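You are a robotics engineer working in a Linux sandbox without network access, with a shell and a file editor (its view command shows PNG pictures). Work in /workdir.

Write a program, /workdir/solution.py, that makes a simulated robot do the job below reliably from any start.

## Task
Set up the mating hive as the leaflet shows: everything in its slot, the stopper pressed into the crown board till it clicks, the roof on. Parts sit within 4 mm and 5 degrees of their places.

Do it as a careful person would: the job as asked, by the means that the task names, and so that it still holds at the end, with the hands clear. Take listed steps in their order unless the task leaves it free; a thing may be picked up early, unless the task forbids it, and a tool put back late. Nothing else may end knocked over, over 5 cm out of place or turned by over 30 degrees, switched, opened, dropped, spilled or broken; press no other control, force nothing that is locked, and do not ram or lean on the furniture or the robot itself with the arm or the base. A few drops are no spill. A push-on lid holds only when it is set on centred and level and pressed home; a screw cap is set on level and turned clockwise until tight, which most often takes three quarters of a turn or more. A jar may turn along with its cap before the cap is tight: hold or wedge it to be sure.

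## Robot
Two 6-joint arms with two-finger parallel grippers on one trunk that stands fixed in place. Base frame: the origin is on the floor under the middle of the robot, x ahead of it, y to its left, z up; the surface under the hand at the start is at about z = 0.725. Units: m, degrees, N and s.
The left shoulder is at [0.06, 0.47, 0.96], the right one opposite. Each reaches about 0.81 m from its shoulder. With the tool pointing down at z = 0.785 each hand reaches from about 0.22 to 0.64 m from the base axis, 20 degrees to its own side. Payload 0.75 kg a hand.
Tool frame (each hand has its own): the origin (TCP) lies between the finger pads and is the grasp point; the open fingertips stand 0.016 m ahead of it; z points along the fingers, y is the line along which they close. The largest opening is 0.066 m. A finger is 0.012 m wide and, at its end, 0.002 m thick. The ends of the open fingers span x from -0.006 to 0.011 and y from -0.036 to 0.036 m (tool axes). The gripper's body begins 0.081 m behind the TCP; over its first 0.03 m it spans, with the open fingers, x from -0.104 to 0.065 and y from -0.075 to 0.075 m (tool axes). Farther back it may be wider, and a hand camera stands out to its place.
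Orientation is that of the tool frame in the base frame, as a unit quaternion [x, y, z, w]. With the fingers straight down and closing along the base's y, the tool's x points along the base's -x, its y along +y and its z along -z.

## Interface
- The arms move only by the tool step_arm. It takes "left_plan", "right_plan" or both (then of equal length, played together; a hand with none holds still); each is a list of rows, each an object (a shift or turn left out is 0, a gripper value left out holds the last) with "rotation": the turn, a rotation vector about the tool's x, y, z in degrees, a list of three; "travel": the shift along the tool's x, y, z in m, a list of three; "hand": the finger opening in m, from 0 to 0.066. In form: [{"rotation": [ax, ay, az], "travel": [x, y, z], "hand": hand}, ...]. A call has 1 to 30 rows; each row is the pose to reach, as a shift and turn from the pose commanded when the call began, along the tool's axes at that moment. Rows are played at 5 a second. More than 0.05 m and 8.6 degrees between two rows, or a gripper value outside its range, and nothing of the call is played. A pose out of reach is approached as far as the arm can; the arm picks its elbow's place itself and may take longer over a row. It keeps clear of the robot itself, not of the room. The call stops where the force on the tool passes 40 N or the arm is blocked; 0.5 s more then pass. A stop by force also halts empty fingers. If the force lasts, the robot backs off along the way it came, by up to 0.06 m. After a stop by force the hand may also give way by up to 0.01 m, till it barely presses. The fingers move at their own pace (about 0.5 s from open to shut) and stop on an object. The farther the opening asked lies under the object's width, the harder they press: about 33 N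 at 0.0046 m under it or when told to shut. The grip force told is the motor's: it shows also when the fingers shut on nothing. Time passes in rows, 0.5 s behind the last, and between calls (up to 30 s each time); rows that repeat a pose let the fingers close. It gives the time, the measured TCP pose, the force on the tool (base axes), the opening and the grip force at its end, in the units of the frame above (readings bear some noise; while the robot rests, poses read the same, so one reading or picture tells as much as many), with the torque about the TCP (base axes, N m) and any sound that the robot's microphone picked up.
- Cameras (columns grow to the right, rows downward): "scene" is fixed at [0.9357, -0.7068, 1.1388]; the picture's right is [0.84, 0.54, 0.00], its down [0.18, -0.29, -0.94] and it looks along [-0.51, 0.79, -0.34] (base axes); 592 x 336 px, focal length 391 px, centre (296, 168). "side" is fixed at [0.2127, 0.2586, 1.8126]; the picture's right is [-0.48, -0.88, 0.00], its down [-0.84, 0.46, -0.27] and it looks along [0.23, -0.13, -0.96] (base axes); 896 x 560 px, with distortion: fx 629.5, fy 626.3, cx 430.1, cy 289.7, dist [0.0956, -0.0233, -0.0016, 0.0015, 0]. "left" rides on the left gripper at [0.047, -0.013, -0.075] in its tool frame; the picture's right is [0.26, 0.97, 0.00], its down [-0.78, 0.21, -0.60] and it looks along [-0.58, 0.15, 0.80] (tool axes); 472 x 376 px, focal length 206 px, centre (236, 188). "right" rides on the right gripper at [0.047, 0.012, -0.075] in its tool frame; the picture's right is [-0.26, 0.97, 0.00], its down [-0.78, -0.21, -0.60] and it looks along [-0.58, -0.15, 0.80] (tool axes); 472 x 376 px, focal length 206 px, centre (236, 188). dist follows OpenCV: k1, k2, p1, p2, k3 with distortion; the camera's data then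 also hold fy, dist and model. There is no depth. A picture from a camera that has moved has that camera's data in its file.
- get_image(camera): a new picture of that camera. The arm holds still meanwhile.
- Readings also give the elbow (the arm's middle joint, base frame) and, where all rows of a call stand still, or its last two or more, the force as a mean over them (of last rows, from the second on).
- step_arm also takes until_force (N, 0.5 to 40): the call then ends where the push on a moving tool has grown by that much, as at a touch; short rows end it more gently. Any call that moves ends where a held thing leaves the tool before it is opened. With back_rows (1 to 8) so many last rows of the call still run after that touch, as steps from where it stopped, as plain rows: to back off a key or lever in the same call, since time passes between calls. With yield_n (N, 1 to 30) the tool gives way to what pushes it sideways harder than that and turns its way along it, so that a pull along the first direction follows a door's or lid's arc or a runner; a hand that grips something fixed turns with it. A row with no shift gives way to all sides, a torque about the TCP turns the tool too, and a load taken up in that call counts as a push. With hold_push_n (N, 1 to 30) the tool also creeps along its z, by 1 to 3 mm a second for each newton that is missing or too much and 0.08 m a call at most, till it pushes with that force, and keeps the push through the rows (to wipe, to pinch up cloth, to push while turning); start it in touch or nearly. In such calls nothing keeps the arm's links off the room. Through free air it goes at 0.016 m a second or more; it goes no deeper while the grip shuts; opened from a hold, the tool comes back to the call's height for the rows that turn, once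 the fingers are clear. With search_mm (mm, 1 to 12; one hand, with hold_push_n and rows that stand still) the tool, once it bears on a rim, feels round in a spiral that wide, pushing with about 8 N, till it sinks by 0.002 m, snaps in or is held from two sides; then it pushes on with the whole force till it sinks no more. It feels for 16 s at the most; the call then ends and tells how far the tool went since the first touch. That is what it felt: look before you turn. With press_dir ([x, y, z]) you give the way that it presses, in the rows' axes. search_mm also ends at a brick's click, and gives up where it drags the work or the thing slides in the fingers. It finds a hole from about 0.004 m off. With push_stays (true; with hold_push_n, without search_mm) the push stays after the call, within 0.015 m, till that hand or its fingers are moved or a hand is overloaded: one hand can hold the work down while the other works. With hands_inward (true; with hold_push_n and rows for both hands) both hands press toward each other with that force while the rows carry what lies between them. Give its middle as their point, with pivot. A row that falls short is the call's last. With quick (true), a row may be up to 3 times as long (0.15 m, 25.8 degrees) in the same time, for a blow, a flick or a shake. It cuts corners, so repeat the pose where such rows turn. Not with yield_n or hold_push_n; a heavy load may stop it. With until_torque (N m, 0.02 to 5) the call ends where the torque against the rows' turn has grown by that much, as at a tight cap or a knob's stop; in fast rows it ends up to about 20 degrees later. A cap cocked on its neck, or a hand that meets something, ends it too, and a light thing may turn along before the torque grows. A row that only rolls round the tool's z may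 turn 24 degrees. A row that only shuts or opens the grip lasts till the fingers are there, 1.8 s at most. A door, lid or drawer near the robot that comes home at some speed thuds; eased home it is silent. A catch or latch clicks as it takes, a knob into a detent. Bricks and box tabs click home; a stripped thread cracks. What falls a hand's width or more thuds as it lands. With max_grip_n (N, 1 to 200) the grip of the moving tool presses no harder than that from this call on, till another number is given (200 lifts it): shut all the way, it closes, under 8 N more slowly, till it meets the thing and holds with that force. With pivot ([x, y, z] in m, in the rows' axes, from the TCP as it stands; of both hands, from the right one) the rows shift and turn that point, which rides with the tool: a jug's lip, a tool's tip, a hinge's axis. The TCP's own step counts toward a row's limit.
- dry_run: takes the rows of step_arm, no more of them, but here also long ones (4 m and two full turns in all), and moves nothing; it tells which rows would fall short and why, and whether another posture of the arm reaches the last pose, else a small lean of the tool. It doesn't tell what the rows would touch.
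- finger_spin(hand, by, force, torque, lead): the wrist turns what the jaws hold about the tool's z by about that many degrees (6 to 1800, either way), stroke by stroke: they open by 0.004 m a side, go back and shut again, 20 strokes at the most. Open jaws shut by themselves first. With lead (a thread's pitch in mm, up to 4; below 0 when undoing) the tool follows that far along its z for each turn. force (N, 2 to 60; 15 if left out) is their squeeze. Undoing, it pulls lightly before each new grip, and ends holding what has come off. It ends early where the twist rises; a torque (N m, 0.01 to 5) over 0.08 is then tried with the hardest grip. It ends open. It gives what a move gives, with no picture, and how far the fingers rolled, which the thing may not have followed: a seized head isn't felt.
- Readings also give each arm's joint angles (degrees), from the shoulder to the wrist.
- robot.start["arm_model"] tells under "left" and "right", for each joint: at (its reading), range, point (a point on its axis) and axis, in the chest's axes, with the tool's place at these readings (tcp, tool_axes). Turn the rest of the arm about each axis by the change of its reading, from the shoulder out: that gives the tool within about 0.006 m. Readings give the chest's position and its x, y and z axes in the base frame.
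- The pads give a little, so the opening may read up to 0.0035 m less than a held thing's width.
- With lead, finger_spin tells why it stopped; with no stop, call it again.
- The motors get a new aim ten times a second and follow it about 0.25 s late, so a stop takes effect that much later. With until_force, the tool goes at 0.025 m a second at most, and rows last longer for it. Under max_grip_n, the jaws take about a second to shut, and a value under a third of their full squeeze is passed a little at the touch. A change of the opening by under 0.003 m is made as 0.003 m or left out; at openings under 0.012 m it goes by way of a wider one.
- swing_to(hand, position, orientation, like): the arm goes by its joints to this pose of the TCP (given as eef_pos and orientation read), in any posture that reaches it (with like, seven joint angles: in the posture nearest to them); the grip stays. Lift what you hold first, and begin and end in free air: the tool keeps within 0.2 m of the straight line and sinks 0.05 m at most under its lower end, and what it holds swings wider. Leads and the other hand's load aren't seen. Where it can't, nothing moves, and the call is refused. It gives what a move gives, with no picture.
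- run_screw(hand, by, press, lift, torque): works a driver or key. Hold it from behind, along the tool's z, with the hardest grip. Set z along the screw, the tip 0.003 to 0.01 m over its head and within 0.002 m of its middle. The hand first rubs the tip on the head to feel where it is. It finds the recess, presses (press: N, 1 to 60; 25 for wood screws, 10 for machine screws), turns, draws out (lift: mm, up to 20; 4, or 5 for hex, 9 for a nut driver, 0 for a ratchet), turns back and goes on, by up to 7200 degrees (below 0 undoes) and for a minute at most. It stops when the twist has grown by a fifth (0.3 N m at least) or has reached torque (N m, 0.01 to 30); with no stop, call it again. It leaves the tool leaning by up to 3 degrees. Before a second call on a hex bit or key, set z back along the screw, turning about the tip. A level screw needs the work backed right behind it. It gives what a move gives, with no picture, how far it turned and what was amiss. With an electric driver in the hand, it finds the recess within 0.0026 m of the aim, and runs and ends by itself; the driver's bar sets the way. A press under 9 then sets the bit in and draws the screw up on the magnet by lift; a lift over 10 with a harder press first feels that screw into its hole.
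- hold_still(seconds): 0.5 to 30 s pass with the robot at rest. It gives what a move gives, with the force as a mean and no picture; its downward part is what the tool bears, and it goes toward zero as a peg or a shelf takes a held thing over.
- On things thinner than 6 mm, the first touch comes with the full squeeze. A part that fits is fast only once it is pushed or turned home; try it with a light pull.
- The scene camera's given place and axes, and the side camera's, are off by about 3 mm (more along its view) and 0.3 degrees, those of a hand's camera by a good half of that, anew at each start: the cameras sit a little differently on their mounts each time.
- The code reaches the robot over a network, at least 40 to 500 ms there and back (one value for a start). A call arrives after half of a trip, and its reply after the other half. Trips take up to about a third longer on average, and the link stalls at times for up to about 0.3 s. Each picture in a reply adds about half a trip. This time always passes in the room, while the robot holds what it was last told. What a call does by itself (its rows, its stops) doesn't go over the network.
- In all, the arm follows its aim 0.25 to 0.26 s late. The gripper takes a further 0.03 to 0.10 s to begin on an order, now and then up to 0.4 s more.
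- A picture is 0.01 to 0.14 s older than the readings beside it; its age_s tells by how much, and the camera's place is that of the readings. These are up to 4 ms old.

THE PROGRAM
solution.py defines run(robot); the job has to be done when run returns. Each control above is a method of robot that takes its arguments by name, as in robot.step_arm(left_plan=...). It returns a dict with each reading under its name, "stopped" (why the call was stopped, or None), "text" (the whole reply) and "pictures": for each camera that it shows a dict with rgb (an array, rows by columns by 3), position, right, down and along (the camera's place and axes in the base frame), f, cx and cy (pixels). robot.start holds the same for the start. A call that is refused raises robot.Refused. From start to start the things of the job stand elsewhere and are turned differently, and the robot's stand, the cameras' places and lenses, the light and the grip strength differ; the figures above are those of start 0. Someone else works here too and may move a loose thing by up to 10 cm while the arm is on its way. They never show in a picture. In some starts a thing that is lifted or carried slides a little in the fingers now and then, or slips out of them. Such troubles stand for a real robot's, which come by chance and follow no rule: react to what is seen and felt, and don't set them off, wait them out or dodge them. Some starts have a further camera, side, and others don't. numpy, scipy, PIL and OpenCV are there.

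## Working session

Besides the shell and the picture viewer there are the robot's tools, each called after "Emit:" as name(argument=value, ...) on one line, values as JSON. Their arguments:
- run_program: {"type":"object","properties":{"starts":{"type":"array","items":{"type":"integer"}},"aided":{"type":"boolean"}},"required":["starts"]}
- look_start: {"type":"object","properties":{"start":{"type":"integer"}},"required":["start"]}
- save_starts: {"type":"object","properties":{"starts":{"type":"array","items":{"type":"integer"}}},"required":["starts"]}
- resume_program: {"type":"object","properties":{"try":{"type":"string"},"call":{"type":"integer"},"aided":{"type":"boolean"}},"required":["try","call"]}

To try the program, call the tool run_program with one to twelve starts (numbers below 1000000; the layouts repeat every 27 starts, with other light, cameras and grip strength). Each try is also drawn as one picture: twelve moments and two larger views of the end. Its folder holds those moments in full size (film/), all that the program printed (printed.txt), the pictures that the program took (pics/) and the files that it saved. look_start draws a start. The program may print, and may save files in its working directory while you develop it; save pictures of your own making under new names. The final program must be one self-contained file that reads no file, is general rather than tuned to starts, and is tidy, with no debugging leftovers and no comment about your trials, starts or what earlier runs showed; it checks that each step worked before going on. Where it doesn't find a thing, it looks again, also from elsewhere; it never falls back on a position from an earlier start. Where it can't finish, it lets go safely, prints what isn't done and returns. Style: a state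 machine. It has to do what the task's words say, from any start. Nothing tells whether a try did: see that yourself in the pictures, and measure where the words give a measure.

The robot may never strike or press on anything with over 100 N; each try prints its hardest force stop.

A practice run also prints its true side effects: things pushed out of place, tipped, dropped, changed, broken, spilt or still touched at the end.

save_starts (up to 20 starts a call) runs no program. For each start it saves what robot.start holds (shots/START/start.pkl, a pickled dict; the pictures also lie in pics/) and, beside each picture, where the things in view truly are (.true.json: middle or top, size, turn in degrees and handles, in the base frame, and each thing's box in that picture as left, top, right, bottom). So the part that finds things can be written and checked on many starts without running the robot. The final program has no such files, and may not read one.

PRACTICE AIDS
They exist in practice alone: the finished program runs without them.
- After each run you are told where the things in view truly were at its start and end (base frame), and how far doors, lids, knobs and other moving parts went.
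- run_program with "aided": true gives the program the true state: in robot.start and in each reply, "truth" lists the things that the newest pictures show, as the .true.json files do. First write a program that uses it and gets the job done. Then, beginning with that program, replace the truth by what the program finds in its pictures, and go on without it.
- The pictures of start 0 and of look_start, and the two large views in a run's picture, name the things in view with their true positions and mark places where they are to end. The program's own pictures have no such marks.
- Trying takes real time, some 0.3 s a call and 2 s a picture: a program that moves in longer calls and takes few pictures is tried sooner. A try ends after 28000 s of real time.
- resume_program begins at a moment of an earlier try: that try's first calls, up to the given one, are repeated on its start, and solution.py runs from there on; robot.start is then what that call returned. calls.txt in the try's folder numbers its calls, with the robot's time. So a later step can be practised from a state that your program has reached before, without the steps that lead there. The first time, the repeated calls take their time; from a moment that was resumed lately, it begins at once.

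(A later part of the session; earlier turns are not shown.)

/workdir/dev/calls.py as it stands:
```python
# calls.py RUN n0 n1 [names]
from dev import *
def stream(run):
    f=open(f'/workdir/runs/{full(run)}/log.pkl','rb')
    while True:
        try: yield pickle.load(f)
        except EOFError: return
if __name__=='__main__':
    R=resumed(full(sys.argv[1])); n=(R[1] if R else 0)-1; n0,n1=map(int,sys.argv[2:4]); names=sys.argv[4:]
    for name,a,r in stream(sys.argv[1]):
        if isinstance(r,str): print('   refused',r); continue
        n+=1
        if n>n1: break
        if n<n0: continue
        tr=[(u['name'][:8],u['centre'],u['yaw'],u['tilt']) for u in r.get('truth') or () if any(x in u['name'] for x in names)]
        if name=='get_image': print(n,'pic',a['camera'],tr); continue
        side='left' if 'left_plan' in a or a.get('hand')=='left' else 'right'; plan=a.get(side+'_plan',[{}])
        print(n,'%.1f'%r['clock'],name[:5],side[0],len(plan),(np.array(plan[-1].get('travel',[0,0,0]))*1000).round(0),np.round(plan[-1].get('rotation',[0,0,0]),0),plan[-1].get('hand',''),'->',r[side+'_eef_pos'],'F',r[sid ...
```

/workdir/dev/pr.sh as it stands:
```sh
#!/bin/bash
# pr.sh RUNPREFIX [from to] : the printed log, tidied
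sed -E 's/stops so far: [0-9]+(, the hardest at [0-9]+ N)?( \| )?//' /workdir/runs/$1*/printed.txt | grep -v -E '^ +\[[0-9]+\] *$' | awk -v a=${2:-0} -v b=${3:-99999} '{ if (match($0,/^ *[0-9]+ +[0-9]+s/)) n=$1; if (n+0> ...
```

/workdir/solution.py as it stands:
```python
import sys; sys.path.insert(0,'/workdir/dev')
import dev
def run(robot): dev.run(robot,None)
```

```bash
cd /workdir/dev; ./pr.sh 025_start6 366 420 220; python3 calls.py 025_start6 376 386 comb | cut -c1-330
```

```text
 368   662s    lower True [ 1.   0.4 -0.1] miss 1.2 F [0.4 0.9 0.6]
 370   662s match rl fr2 0.46/186 hive 0.59/659 | off [ 0.5 -1.2 18.2] [-0.3 -0.1 -0.1]  0.4s fr2[11. -1. -1.] y-0 t0/1 hive[12. -1.  0.] y-0 t0/0
 372   666s    lower True [-0.  -0.  -0.2] miss 0.4 F [-2.  -3.3  0.5]
 374   666s match rl fr2 0.38/209 hive 0.59/644 | off [-0.1 -0.5 12.6] [-0.3 -0.  -0.1]  0.4s fr2[11. -1. -0.] y-0 t0/0 hive[12. -1.  0.] y-0 t0/0
 377   672s    lower True [-0.4 -1.6 -1.3] miss 2.5 F [-2.2 -3.9 -0.9]
 379   672s match rl fr2 0.38/200 hive 0.60/650 | off [-1.5  1.2  5.1] [ 0.1  0.3 -0.1]  0.3s fr2[12. -0.  0.] y-0 t0/0 hive[12. -1.  0.] y-0 t0/0
   [382] stopped in row 4 (right hand): the held thing left the tool; the commanded pose is now the measured one
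Trouble: the right arm was stopped: stopped in row 4 (right hand): the held thing left the tool; the commanded pose is now the measured one
 390   693s match r hive 0.69/613 roof 0.70/41 holder 0.74/177 fr3 0.55/34  0.3s hive[11. -1.  0.] y-0 t0/0 roof[ 9. -1. -0.] y-0 t0/0
 392   696s match r hive 0.53/478 roof 0.73/170 holder 0.76/41  0.3s hive[11. -1.  0.] y-0 t0/0 roof[10. -1. -0.] y-0 t0/0
 392   696s spot comb frame 2 2 True 0.60/214 [0.32 0.02 0.79] 1.0s fr2[12. -3. -1.] y+0 t5/0
Trouble: no way to take the comb frame 2
 394   701s match r hive 0.65/578 roof 0.68/71 holder 0.75/58  0.3s hive[11. -1.  0.] y-0 t0/0 roof[ 9. -2. -0.] y-0 t0/0
 396   705s match r hive 0.69/573 roof 0.77/77 holder 0.58/37 stoppe 0.45/2 fr3 0.72/117 fr4 0.61/100  0.4s hive[11. -1.  0.] y-0 t0/0 roof[ 9. -2. -0.] y-0 t0/0
 396   705s spot comb frame 2 2 True 0.57/276 [0.32 0.03 0.79] 0.9s fr2[12. -2. -0.] y+0 t2/0
Taking the comb frame 2
 396   705s take left comb frame 2 tilt 2 q [-60.  38.  76.  -1.  64.  88.] w 18.0
 400   723s match l hive 0.65/536 feeder 0.64/159 slide 0.48/16 exclud 0.24/49 fr1 0.42/87 fr2 0.49/106  0.5s hive[ 9. -0.  0.] y-0 t0/0 feeder[ 9. -0.  0.] y+0 t0/0
 403   728s match l fr2 0.44/114  0.1s fr2[10. -1.  0.] y+0 t2/0
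 409   738s    lower True [ 0.1  0.6 -1.4] miss 0.9 F [-0.5  0.6  1.4]
 410   739s    width 17.2
 413   744s match l fr2 0.31/70  0.1s fr2[ 9. -2. -1.] y+0 t3/1
 417   751s match lr fr2 0.46/246 hive 0.64/834 | off [  0.6  -1.7 114.3] [-1.8 -0.3  0.2]  0.4s fr2[10. -1.  0.] y+0 t2/2 hive[10. -0.  0.] y+0 t0/0
376 670.2 step_ r 4 [-2.  2.  4.] [-0. -1. -0.]  -> [0.307, 0.013, 0.8528] F [0.3, -0.2, 1.2] w 0.0169 29.6 [('comb fra', [0.322, -0.002, 0.793], 122.0, 0), ('comb fra', [0.304, 0.028, 0.8], 122.0, 0), ('comb fra', [0.473, -0.215, 0.781], -93.0, 0), ('comb fra', [0.471, -0.259, 0.781], -93.0, 0)] 
377 671.7 step_ r 4 [-2.  1.  0.] [-0. -0. -0.]  -> [0.3064, 0.0106, 0.851] F [-2.2, -3.9, -0.9] w 0.0169 29.9 [('comb fra', [0.322, -0.002, 0.793], 122.0, 0), ('comb fra', [0.303, 0.025, 0.797], 122.0, 0), ('comb fra', [0.473, -0.215, 0.781], -93.0, 0), ('comb fra', [0.471, -0.259, 0.781], -93.0, 0)] 
378 pic right [('comb fra', [0.322, -0.002, 0.793], 122.0, 0), ('comb fra', [0.303, 0.025, 0.797], 122.0, 0), ('comb fra', [0.473, -0.215, 0.781], -93.0, 0), ('comb fra', [0.471, -0.259, 0.781], -93.0, 0)]
379 pic left [('comb fra', [0.322, -0.002, 0.793], 122.0, 0), ('comb fra', [0.303, 0.025, 0.797], 122.0, 0), ('comb fra', [0.473, -0.215, 0.781], -93.0, 0), ('comb fra', [0.471, -0.259, 0.781], -93.0, 0)]
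380 673.9 step_ r 4 [ 2. -2. -4.] [ 0.  0. -0.]  -> [0.3066, 0.0116, 0.853] F [-3.1, -6.3, 0.1] w 0.0169 30.1 [('comb fra', [0.322, -0.002, 0.793], 122.0, 0), ('comb fra', [0.303, 0.026, 0.799], 122.0, 0), ('comb fra', [0.473, -0.215, 0.781], -93.0, 0), ('comb fra', [0.471, -0.259, 0.781], -93.0, 0)] 
381 675.3 step_ r 4 [  1.  -1. -15.] [ 1.  2. -0.]  -> [0.3074, 0.0116, 0.8535] F [1.6, 3.5, -1.7] w 0.0169 30.4 [('comb fra', [0.322, -0.002, 0.793], 122.0, 0), ('comb fra', [0.304, 0.026, 0.8], 122.0, 0), ('comb fra', [0.473, -0.215, 0.781], -93.0, 0), ('comb fra', [0.471, -0.259, 0.781], -93.0, 0)] 
382 676.9 step_ r 4 [-3.  0. 18.] [-1. -1. -0.]  -> [0.3066, 0.0124, 0.8537] F [0.7, 0.9, 1.3] w 0.0 23.6 [('comb fra', [0.322, -0.002, 0.793], 122.0, 0), ('comb fra', [0.303, 0.027, 0.793], 122.0, 0), ('comb fra', [0.473, -0.215, 0.781], -93.0, 0), ('comb fra', [0.471, -0.259, 0.781], -93.0, 0)] stopped in row 4 (right hand): t
383 678.5 step_ l 5 [14. -5. -7.] [0. 1. 1.]  -> [0.3052, 0.1708, 0.9456] F [0.6, -0.3, -3.2] w 0.066 0.0 [('comb fra', [0.322, -0.002, 0.793], 122.0, 0), ('comb fra', [0.303, 0.027, 0.793], 122.0, 0), ('comb fra', [0.473, -0.215, 0.781], -93.0, 0), ('comb fra', [0.471, -0.259, 0.781], -93.0, 0)] 
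384 680.5 step_ r 7 [ -1.  -2. -30.] [ 0.  1. -0.]  -> [0.306, 0.0131, 0.8692] F [1.2, 1.0, -2.8] w 0.0 23.8 [('comb fra', [0.322, -0.002, 0.793], 122.0, 0), ('comb fra', [0.303, 0.027, 0.793], 122.0, 0), ('comb fra', [0.473, -0.215, 0.781], -93.0, 0), ('comb fra', [0.471, -0.259, 0.781], -93.0, 0)] 
385 682.8 step_ r 8 [ -2.   2. -42.] [ 0. -0.  1.]  -> [0.3066, 0.0128, 0.9129] F [0.6, 0.9, -1.8] w 0.0 23.4 [('comb fra', [0.322, -0.002, 0.793], 122.0, 0), ('comb fra', [0.303, 0.027, 0.793], 122.0, 0), ('comb fra', [0.473, -0.215, 0.781], -93.0, 0), ('comb fra', [0.471, -0.259, 0.781], -93.0, 0)] 
386 684.5 step_ r 3 [0 0 0] [0 0 0] 0.066 -> [0.3066, 0.0125, 0.9145] F [-0.6, -0.2, -2.1] w 0.066 0.1 [('comb fra', [0.322, -0.002, 0.793], 122.0, 0), ('comb fra', [0.303, 0.027, 0.793], 122.0, 0), ('comb fra', [0.473, -0.215, 0.781], -93.0, 0), ('comb fra', [0.471, -0.259, 0.781], -93.0, 0)] 
```

```bash
cd /workdir/dev; ls; wc -l src/*.py; cat build.sh stub.sh pr.sh; ls ../runs | tail -20
```

```text
__pycache__
build.sh
c1.pkl
c1.py
cal.py
cal2.py
calls.py
common.py
dev.py
e1.pkl
e1.py
e2.py
e3.py
edit.py
ex.py
f1.py
j1.pkl
j1.py
j2.pkl
j2.py
j3.py
j4.py
j5.pkl
j5.py
j6.py
jc.py
kin.py
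lint.py
m1.py
m2.py
m3.py
m4.py
main.py
meas.py
meas2.py
p1.py
p2.py
p3.py
pr.sh
rematch.py
show.py
src
stub.sh
t1.py
vis.py
world.py
x1.py
x2.py
x3.py
x4.py
x5.py
zz.py
   256 src/a_geometry.py
   165 src/b_things.py
   321 src/c_vision.py
   114 src/d_search.py
   207 src/e_arm.py
   143 src/f_parts.py
   383 src/g_plan.py
   544 src/h_job.py
  2133 total
#!/bin/bash
cat /workdir/dev/src/[a-z]_*.py > /workdir/dev/main.py
#!/bin/bash
# stub.sh [run call]
if [ -n "$1" ]; then R="('$(basename /workdir/runs/$1*)',$2)"; else R=None; fi
echo "import sys; sys.path.insert(0,'/workdir/dev')
import dev
def run(robot): dev.run(robot,$R)" > /workdir/solution.py
#!/bin/bash
# pr.sh RUNPREFIX [from to] : the printed log, tidied
sed -E 's/stops so far: [0-9]+(, the hardest at [0-9]+ N)?( \| )?//' /workdir/runs/$1*/printed.txt | grep -v -E '^ +\[[0-9]+\] *$' | awk -v a=${2:-0} -v b=${3:-99999} '{ if (match($0,/^ *[0-9]+ +[0-9]+s/)) n=$1; if (n+0>=a && n+0<=b) print }' | cut -c1-${4:-200}
011_start19
012_start19
013_start7
014_start7
015_start7
016_start7
017_start7
018_start7
019_start7
020_start7
021_start7
022_start7
023_start20
023_start6
023_start8
024_start6
025_start2
025_start4
025_start5
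025_start6
```

```bash
cd /workdir/dev; cat src/a_*.py src/b_*.py
```

```text
"""Sets up the mating hive as its leaflet shows.

The hand cameras find every thing by fitting the edges of its known shape. A Kalman filter
holds the poses of the things together with the errors of the arms' joint readings. A state
machine stands the hive within reach, then picks, seats and checks each part in its turn.
"""
import math
from collections import Counter, namedtuple
from itertools import product

import cv2
import numpy as np
from scipy.sparse.csgraph import dijkstra
from scipy.spatial.transform import Rotation

MM = 0.001
TABLE = 0.725
EYE = np.eye(4)


# ------------------------------------------------------------------ geometry

def unit(v):
    v = np.asarray(v, float)
    return v / (np.linalg.norm(v, axis=-1, keepdims=True) + 1e-12)


def pose(p=(0, 0, 0), R=None):
    T = np.eye(4)
    T[:3, 3] = p
    if R is not None:
        T[:3, :3] = R
    return T


def shift(x=0, y=0, z=0):
    """A translation given in mm."""
    return pose((x * MM, y * MM, z * MM))


def turn(axis, degrees):
    return pose(R=cv2.Rodrigues(unit(axis) * math.radians(degrees))[0])


def rx(degrees):
    return turn((1, 0, 0), degrees)


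def ry(degrees):
    return turn((0, 1, 0), degrees)


def rz(degrees):
    return turn((0, 0, 1), degrees)


def inv(T):
    out = np.zeros_like(T)
    out[..., :3, :3] = np.swapaxes(T[..., :3, :3], -1, -2)
    out[..., :3, 3:] = -out[..., :3, :3] @ T[..., :3, 3:]
    out[..., 3, 3] = 1
    return out


def apply(T, points):
    return np.asarray(points) @ np.swapaxes(T[..., :3, :3], -1, -2) + (T[:3, 3] if T.ndim == 2 else T[..., None, :3, 3])


def step_pose(step):
    """The pose for a step: a shift in m, then a rotation vector in radians."""
    return pose(step[:3], cv2.Rodrigues(np.array(step[3:], float))[0])


def step_poses(steps):
    """step_pose for many steps at once."""
    out = np.tile(EYE, (len(steps), 1, 1))
    out[:, :3, :3], out[:, :3, 3] = Rotation.from_rotvec(steps[:, 3:]).as_matrix(), steps[:, :3]
    return out


def step_between(A, B):
    D = inv(A) @ B
    return np.r_[D[:3, 3], cv2.Rodrigues(D[:3, :3])[0].ravel()]


def angle_between(A, B):
    return math.degrees(np.linalg.norm(step_between(A, B)[3:]))


def adjoint(T):
    """Carries a small step from the axes of T to those that T is given in."""
    R = T[:3, :3]
    return np.block([[R, np.cross(T[:3, 3], R.T).T], [np.zeros((3, 3)), R]])


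def spread(x, y, z, about_x, about_y, about_z):
    """Standard deviations of a pose, from mm and degrees."""
    return np.diag([x * MM, y * MM, z * MM, *np.radians([about_x, about_y, about_z])])


def camera_pose(picture):
    u, _, v = np.linalg.svd(np.array([picture["right"], picture["down"], picture["along"]], float).T)
    return pose(picture["position"], u @ v)


CORNERS = np.array([(x, y, z) for x in (-1, 1) for y in (-1, 1) for z in (-1, 1)], float)


class Boxes:
    """Oriented boxes: a pose and three half sizes each."""

    def __init__(self, poses, halves):
        self.poses, self.halves = np.reshape(poses, (-1, 4, 4)), np.reshape(halves, (-1, 3))

    @classmethod
    def of(cls, spans):
        """From rows (x0, x1, y0, y1, z0, z1) in mm."""
        spans = np.array([s[:6] for s in spans], float).reshape(-1, 3, 2) * MM
        return cls([pose(c) for c in spans.mean(2)], np.ptp(spans, axis=2) / 2)

    def __add__(self, other):
        return Boxes(np.vstack([self.poses, other.poses]), np.vstack([self.halves, other.halves]))

    def moved(self, T):
        return Boxes(T @ self.poses, self.halves)

    def corners(self):
        return apply(self.poses, CORNERS * self.halves[:, None])

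    def gaps(self, poses, others, far=0.04):
        """The least gap to the others, up to far, with these boxes at each of the poses."""
        placed = np.reshape(poses, (-1, 1, 4, 4)) @ self.poses
        out = np.full(len(placed), far)
        back = inv(others.poses)
        radius = np.linalg.norm(self.halves, axis=1)
        for first in range(0, len(placed), 100):
            mine = placed[first:first + 100]
            local = np.abs(apply(back, mine[..., :3, 3].reshape(-1, 3))) - others.halves[:, None]
            near = np.linalg.norm(np.maximum(local, 0), axis=2).reshape(len(back), len(mine), -1) < radius + far
            b, n, a = np.nonzero(near)
            np.minimum.at(out, n + first, separation(back[b] @ mine[n, a], others.halves[b], self.halves[a]))
        return out

    def hide(self, origins, targets):
        """Whether a box lies between each origin and its target."""
        back = inv(self.poses)
        a, b = apply(back, origins), apply(back, targets)
        d = np.where(np.abs(b - a) < 1e-9, 1e-9, b - a)
        one, two = (-self.halves[:, None] - a) / d, (self.halves[:, None] - a) / d
        enter, leave = np.minimum(one, two).max(2), np.maximum(one, two).min(2)
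        return ((enter < leave) & (leave > 0) & (enter < 0.98)).any(0)


def separation(T, a, b):
    """Separating axis gaps between boxes a at the origin and boxes b at the poses T."""
    R, t = T[:, :3, :3], T[:, :3, 3]
    A = np.abs(R)
    best = np.maximum((np.abs(t) - a - (A * b[:, None]).sum(2)).max(1),
                      (np.abs((R * t[:, :, None]).sum(1)) - b - (A * a[:, :, None]).sum(1)).max(1))
    for i in range(3):
        j, k = (i + 1) % 3, (i + 2) % 3
        apart = np.abs(t[:, k, None] * R[:, j] - t[:, j, None] * R[:, k])
        reach = (a[:, j, None] * A[:, k] + a[:, k, None] * A[:, j]
                 + np.roll(b, -1, 1) * np.roll(A[:, i], -2, 1) + np.roll(b, -2, 1) * np.roll(A[:, i], -1, 1))
        length = np.sqrt(np.maximum(1 - R[:, i] ** 2, 1e-9))
        best = np.maximum(best, np.where(length > 0.05, (apart - reach) / length, -1).max(1))
    return best


# ------------------------------------------------------------------ the robot's build

UPPER_ARM = np.array([0.06, 0, 0.3])
FOREARM, WRIST_TO_TOOL = 0.3, 0.1997
JOINT_AXES = np.eye(3)[[2, 1, 1, 2, 1, 2]]
JOINT_OFFSETS = np.array([(0, 0, 0), (0, 0, 0), UPPER_ARM, (0, 0, FOREARM), (0, 0, 0), (0, 0, 0)])
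JOINT_LOW = np.array([-120, -85, 20, -125, 8, -174])
JOINT_HIGH = np.array([120, 71.5, 160, 125, 125, 174])
LEEWAY_SCALE = np.array([1, 3, 1, 1, 1.5, 1.5])
DOWN = ry(180)

# Cross sections of a finger in mm: tool z, x from and to, inner and outer face.
FINGER = np.array([(16, -1, 8, 0, 2.5), (-5, -8, 13, 0.5, 9), (-30, -19, 20, 2, 17),
                   (-45, -25, 26, 3, 26), (-55, -25, 26, 3.5, 27), (-81, -22, 18, 4, 26)])
PALM = Boxes.of([(-28, 28, -75, 75, -112, -81), (0, 65, -28, 28, -112, -72),
                 (-104, 0, -32, 32, -150, -81), (-45, 45, -40, 40, -200, -112)])
FOREARM_BOX = Boxes.of([(-40, 40, -45, 45, -40, 320)])
UPPER_ARM_BOX = Boxes.of([(-40, 80, -55, 55, 0, 330)])
TRUNK = Boxes.of([(-150, 176, -650, 650, 700, 842), (-30, 150, -560, -380, 842, 890), (-30, 150, 380, 560, 842, 890)])
TABLE_TOP = Boxes.of([(0, 1500, -1000, 1000, 600, TABLE / MM)])


def links(shoulder, q):
    """The frames of the six joints and of the tool, for one set of joint angles (degrees) or many."""
    q = np.radians(q)
    frames, T = [], pose(shoulder)
    for k, (offset, axis) in enumerate(zip(JOINT_OFFSETS, JOINT_AXES)):
        a, b = (0, 1) if axis[2] else (2, 0)
        joint = np.zeros((*q.shape[:-1], 4, 4)) + pose(offset)
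        joint[..., a, a] = joint[..., b, b] = np.cos(q[..., k])
        joint[..., b, a], joint[..., a, b] = np.sin(q[..., k]), -np.sin(q[..., k])
        T = T @ joint
        frames.append(T)
    return np.stack(frames + [T @ pose((0, 0, WRIST_TO_TOOL))], -3)


def jacobian(shoulder, q):
    """The step of the tool for a radian at each joint."""
    frames = inv(links(shoulder, q)[-1]) @ links(shoulder, q)[:-1]
    axes = (frames[:, :3, :3] @ JOINT_AXES[:, :, None])[:, :, 0]
    return np.c_[np.cross(frames[:, :3, 3], axes), axes].T


def joints_for(shoulder, T):
    """Joint angles with the elbow up and the wrist bent down, for one tool pose or many."""
    R = T[..., :3, :3]
    w = T[..., :3, 3] - R[..., 2] * WRIST_TO_TOOL - shoulder
    upper, far = np.linalg.norm(UPPER_ARM), np.linalg.norm(w, axis=-1)
    lean = np.arctan2(np.hypot(w[..., 0], w[..., 1]), w[..., 2])
    waist = np.arctan2(w[..., 1], w[..., 0])
    split = (upper ** 2 - FOREARM ** 2) / far
    lift = lean - np.arccos(np.clip((far + split) / (2 * upper), -1, 1)) - math.atan2(UPPER_ARM[0], UPPER_ARM[2])
    pitch = lean + np.arccos(np.clip((far - split) / (2 * FOREARM), -1, 1))
    c, s, cp, sp = (f(a)[..., None] for a in (waist, pitch) for f in (np.cos, np.sin))
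    ahead, y = c * R[..., 0, :] + s * R[..., 1, :], c * R[..., 1, :] - s * R[..., 0, :]
    x, z = cp * ahead - sp * R[..., 2, :], sp * ahead + cp * R[..., 2, :]
    return np.degrees(np.stack([waist, lift, pitch - lift, np.arctan2(y[..., 2], x[..., 2]),
                                np.arccos(np.clip(z[..., 2], -1, 1)), np.arctan2(z[..., 1], -z[..., 0])], -1))


def leeway(shoulder, T):
    """Roughly the degrees left to the nearest joint limit; below zero where the pose is out of reach."""
    q = joints_for(shoulder, T)
    far = np.linalg.norm(T[..., :3, 3] - T[..., :3, 2] * WRIST_TO_TOOL - shoulder, axis=-1)
    beyond = np.maximum(far - np.linalg.norm(UPPER_ARM) - FOREARM, 0) / MM
    return (np.minimum(q - JOINT_LOW, JOINT_HIGH - q) * LEEWAY_SCALE).min(-1) - beyond


def finger_section(z):
    return [np.interp(-z, -FINGER[:, 0], FINGER[:, k]) for k in range(1, 5)]


def gripper(opening):
    """The boxes of a gripper in its tool frame."""
    cuts, spans = (16, 12, 7, 1, -6, -17, -32, -81), []
    for ahead, behind in zip(cuts, cuts[1:]):
        x0, x1, _, outer = finger_section(max(behind + 1, -55))
        inner = finger_section(ahead)[2]
        spans += [(x0, x1, s * (opening / 2 / MM + inner), s * (opening / 2 / MM + outer), behind, ahead) for s in (1, -1)]
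    return Boxes.of(spans) + PALM


def finger_hulls(opening):
    """Convex pieces of both fingers in the tool frame, eight corners each."""
    rings = np.array([[[(x, s * (opening / 2 / MM + y), z) for x in (x0, x1) for y in (y0, y1)]
                       for z, x0, x1, y0, y1 in FINGER] for s in (1, -1)]) * MM
    return np.concatenate([rings[:, :-1], rings[:, 1:]], 2).reshape(-1, 8, 3)


# ------------------------------------------------------------------ the things

# Brightness, redness and blueness (see features) of each material beyond those of the table,
# on faces that look up and on faces that look sideways.
COLOURS = {
    "table": ((0, 0, 0), (0, 0, 0)),
    "yellow": ((0.58, 0.12, -0.7), (0.3, 0.28, -1.05)),
    "pine": ((0.37, 0.19, -0.35), (0.25, 0.28, -0.5)),
    "ply": ((0.47, 0.28, -0.48), (0.1, 0.38, -0.6)),
    "beech": ((0.33, 0.3, -0.44), (0, 0.36, -0.55)),
    "walnut": ((0, 0.29, -0.37), (-0.2, 0.39, -0.57)),
    "cream": ((0.55, 0.11, -0.25), (0.28, 0.23, -0.42)),
    "comb": ((0.1, 0.45, -0.87), (0.02, 0.45, -0.87)),
    "cork": ((0.44, 0.28, -0.47), (0.05, 0.34, -0.53)),
    "white": ((0.63, 0.04, -0.03), (0.36, 0.08, -0.14)),
    "paper": ((0.65, 0.04, -0.04), (0.6, 0.04, -0.04)),
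    "fondant": ((0.35, 0.07, -0.24), (0.35, 0.07, -0.24)),
    "green": ((0.15, -0.45, -0.22), (-0.18, -0.35, -0.3)),
    "red": ((0.25, 1.16, -0.56), (0.05, 1.23, -0.63)),
    "teal": ((0.06, -0.43, 0.18), (-0.21, -0.36, 0.11)),
    "dark": ((-0.32, 0.13, -0.17), (-0.36, 0.16, -0.24)),
    "hole": ((-0.09, 0.09, -0.11), (-0.09, 0.09, -0.11)),
}
TABLE_LOOK = np.array([2.72, -0.04, 0.03])
LOOKS = TABLE_LOOK + np.array(list(COLOURS.values()))
GLARING = TABLE_LOOK[0] + 0.22
MATERIAL = {name: i for i, name in enumerate(COLOURS)}
HUE_DOUBT = np.array([{"table": 0.5, "dark": 0.9, "hole": 0.8}.get(name, 0.15) for name in COLOURS])


def outermost(points):
    """The few points that span most of the convex hull."""
    ways = np.vstack([CORNERS * weights for weights in ((1, 1, 1), (4, 1, 1), (1, 4, 1), (1, 1, 4))])
    return points[np.unique((points @ ways.T).argmax(0))]


class Shape:
    """A solid of boxes (x0, x1, y0, y1, z0, z1, material) and upright cones
    (r0, r1, z0, z1, material), given in mm, with points along its edges."""
    STEP = 2.5 * MM

    def __init__(self, boxes, cones=(), solid=None):
        spans = np.array([b[:6] for b in boxes], float).reshape(-1, 3, 2) * MM
        self.lo, self.hi = spans.min(2), spans.max(2)
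        self.material = np.array([MATERIAL[b[6]] for b in boxes], int)
        self.cones = [(*np.array(c[:4]) * MM, MATERIAL[c[4]]) for c in cones]
        self.solid = Boxes.of(solid or boxes)
        points, ways = (np.vstack(x) for x in zip(*self.edges()))
        first = np.sort(np.unique(points.round(4), axis=0, return_index=True)[1])
        self.points, self.ways = points[first], ways[first]
        self.low, self.high = self.points.min(0), self.points.max(0)
        self.middle = (self.low + self.high) / 2
        self.materials = {*self.material, *(c[4] for c in self.cones)} - {MATERIAL["dark"], MATERIAL["hole"]}
        self.hull = outermost(self.points if cones and not boxes else self.solid.corners().reshape(-1, 3))

    def edges(self):
        axes = np.eye(3)
        for lo, hi in zip(self.lo, self.hi):
            for a in range(3):
                n = int((hi[a] - lo[a]) / self.STEP + 0.5)
                u, v = axes[(a + 1) % 3], axes[(a + 2) % 3]
                for corner in (0 * u, u, v, u + v):
                    p = lo + (hi - lo) * (corner + np.outer((np.arange(n) + 0.5) / max(n, 1), axes[a]))
                    around = np.sort([self.filling(p + 2e-5 * w) for w in (u + v, u - v, v - u, -u - v)], 0)
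                    count = (around > 0).sum(0)
                    keep = (count % 2 == 1) | ((count == 2) & (around[2] != around[3]))
                    yield p[keep], np.tile(axes[a], (keep.sum(), 1))
        out = np.array([rz(a)[:3, 0] for a in range(0, 360, 5)])
        for r0, r1, z0, z1, _ in self.cones:
            foot, top = r0 * out + z0 * axes[2], r1 * out + z1 * axes[2]
            for rim in (foot, top):
                yield rim[::2], np.cross(axes[2], out[::2])
            for z in np.arange(z0 + self.STEP, z1, self.STEP):
                yield foot + (top - foot) * (z - z0) / (z1 - z0), unit(top - foot)

    def filling(self, p):
        inside = np.all((p[:, None] > self.lo) & (p[:, None] < self.hi), 2)
        return (inside * self.material).max(1, initial=0)

    def cast(self, o, d):
        """Which of the unit rays d from o hit, and distance, material and normal for these."""
        r = 1 / np.where(np.abs(d) < 1e-9, 1e-9, d)
        a, b = (self.low - MM - o) * r, (self.high + MM - o) * r
        near = np.flatnonzero(np.maximum(np.minimum(a, b).max(1), 0) < np.maximum(a, b).min(1))
        d, r = d[near], r[near].astype(np.float32)
        far, material, normal = np.full(len(d), np.inf), np.zeros(len(d), int), np.zeros((len(d), 3))
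        if len(self.lo) and len(d):
            lo, hi = (self.lo - o).astype(np.float32), (self.hi - o).astype(np.float32)
            ends = [(lo[:, k] * r[:, k, None], hi[:, k] * r[:, k, None]) for k in range(3)]
            enter = [np.minimum(*e) for e in ends]
            first = np.maximum(np.maximum(enter[0], enter[1]), enter[2])
            last = np.minimum(np.minimum(np.maximum(*ends[0]), np.maximum(*ends[1])), np.maximum(*ends[2]))
            first = np.where((first < last) & (first > 0), first, np.inf)
            box, rows = first.argmin(1), np.arange(len(d))
            axis = np.argmax([e[rows, box] for e in enter], 0)
            far[:], material[:] = first[rows, box], self.material[box]
            normal[rows, axis] = -np.sign(d[rows, axis])
        for r0, r1, z0, z1, stuff in self.cones if len(d) else ():
            slope = (r1 - r0) / (z1 - z0)
            radius = r0 + slope * (o[2] - z0)
            A = d[:, 0] ** 2 + d[:, 1] ** 2 - (slope * d[:, 2]) ** 2
            B = d[:, :2] @ o[:2] - radius * slope * d[:, 2]
            root = B * B - A * (o[:2] @ o[:2] - radius ** 2)
            wall = (-B - np.sqrt(np.maximum(root, 0))) / np.where(np.abs(A) < 1e-9, 1e-9, A)
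            p = o + d * wall[:, None]
            hits = [(wall, (root > 0) & (p[:, 2] > z0) & (p[:, 2] < z1), unit(p * [1, 1, 0]))]
            for rim, z, sign in ((r0, z0, -1), (r1, z1, 1)):
                cap = (z - o[2]) * r[:, 2]
                inside = np.linalg.norm(o[:2] + d[:, :2] * cap[:, None], axis=1) < rim
                hits.append((cap, inside, np.tile([0, 0, sign], (len(d), 1))))
            for distance, hit, n in hits:
                hit = hit & (distance > 0) & (distance < far)
                far[hit], material[hit], normal[hit] = distance[hit], stuff, n[hit]
        return near, far, material, normal


def both(box, axis):
    """A box and its mirror image along the axis."""
    return [box, tuple(-v if i // 2 == axis else v for i, v in enumerate(box))]


FRAME_SLOTS = (-85, -50, -15, 20)
RACK_SLOTS = (-84, -40, 4, 48)
RACK_END_SLOT = 90
PORCH = -40


def hive_shape():
    walls = both((-119, 119, 60, 66, 0, 118, "yellow"), 1) + both((113, 119, -60, 60, 0, 118, "yellow"), 0)
    liner = both((105, 113, -60, 60, 0, 112, "pine"), 0) + [(-105, 105, -52, 52, 0, 12, "pine")]
    for box in ((-105, 43, 52, 60, 0, 102), (49, 105, 52, 60, 0, 112), (49, 54, 47, 52, 0, 100)):
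        liner += both((*box, "pine"), 1)
    ends = [-105] + [x + side for x in FRAME_SLOTS for side in (-10, 10)] + [43]
    for x0, x1 in zip(ends[::2], ends[1::2]):
        liner += both((x0, x1, 52, 60, 102, 112, "pine"), 1)
    porch = (both((26, 32, -71.4, -66, 12, 44, "pine"), 0) + both((19, 32, -75.3, -71.4, 12, 44, "pine"), 0)
             + [(-36, 36, -88, -66, 4, 12, "pine"), (-16, 16, -66.1, -66, 14, 25.5, "dark")])
    return Shape(walls + liner + [(x0 + PORCH, x1 + PORCH, *rest) for x0, x1, *rest in porch])


def rack_shape():
    rails = [(x + side * 10.2, x + side * 15.4) for x in RACK_SLOTS for side in (1, -1)]
    rails += [(RACK_END_SLOT + side * 3, RACK_END_SLOT + side * 8.6) for side in (1, -1)]
    return Shape([(-107, 107, -60, 60, 0, 12, "walnut")] + [(*x, -57, 57, 12, 26, "walnut") for x in rails])


def slide_shape():
    body = [(-25, 25, 0, 3.4, 0, 56, "red"), (-8, 8, -18, 0, 39, 56, "red")]
    return Shape(body + [(k * 4.5 - 1, k * 4.5 + 1, -0.05, 3.45, 3.5, 16, "dark") for k in range(-3, 4)], solid=body)


HIVE, RACK, SLIDE = hive_shape(), rack_shape(), slide_shape()
EXCLUDER = Shape([(-2, 2, -59, 59, 0, 98, "green")])
FEEDER = Shape(both((21.5, 24.5, -51, 51, 0, 97, "white"), 0) + both((-21.5, 21.5, 48, 51, 0, 97, "white"), 1)
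               + [(-21.5, 21.5, -4, 4, 62, 97, "white"), (-21.5, 21.5, -48, 48, 3, 62, "fondant"),
                  (-21.5, 21.5, -48, 48, 0, 3, "white")])
FRAME = Shape([(-9, 9, -59, 59, 79, 88, "cream"), (-8.9, 8.9, -41, 41, 6, 79, "comb"), (-9, 9, -41, 41, 0, 6, "cream")]
              + both((-9, 9, 41, 47, 0, 79, "cream"), 1), solid=[(-9, 9, -59, 59, 79, 88), (-9, 9, -47, 47, 0, 79)])
CROWN = Shape([(-112, 112, -59, 59, 0, 6, "ply")] + both((40, 95, -8.6, 8.6, 6, 23, "beech"), 0), [(12, 12, 6, 6.05, "hole")])
STOPPER = Shape([], [(11.5, 13.3, 0, 22, "cork")], solid=[(-12, 12, -12, 12, 0, 22)])
ROOF = Shape([(-126.3, 126.3, -73.3, 73.3, 0, 45.6, "teal"), (-44.5, 44.5, -9.7, 9.7, 45.6, 65.2, "beech")])
HOLDER = Shape([(-32.5, 32.5, -40, 40, 0, 11.5, "beech")] + both((2.7, 8.4, -37, 37, 11.5, 32, "beech"), 0))
LEAFLET = Shape([(-210, 210, 0, 3, 0, 297, "paper")])
```

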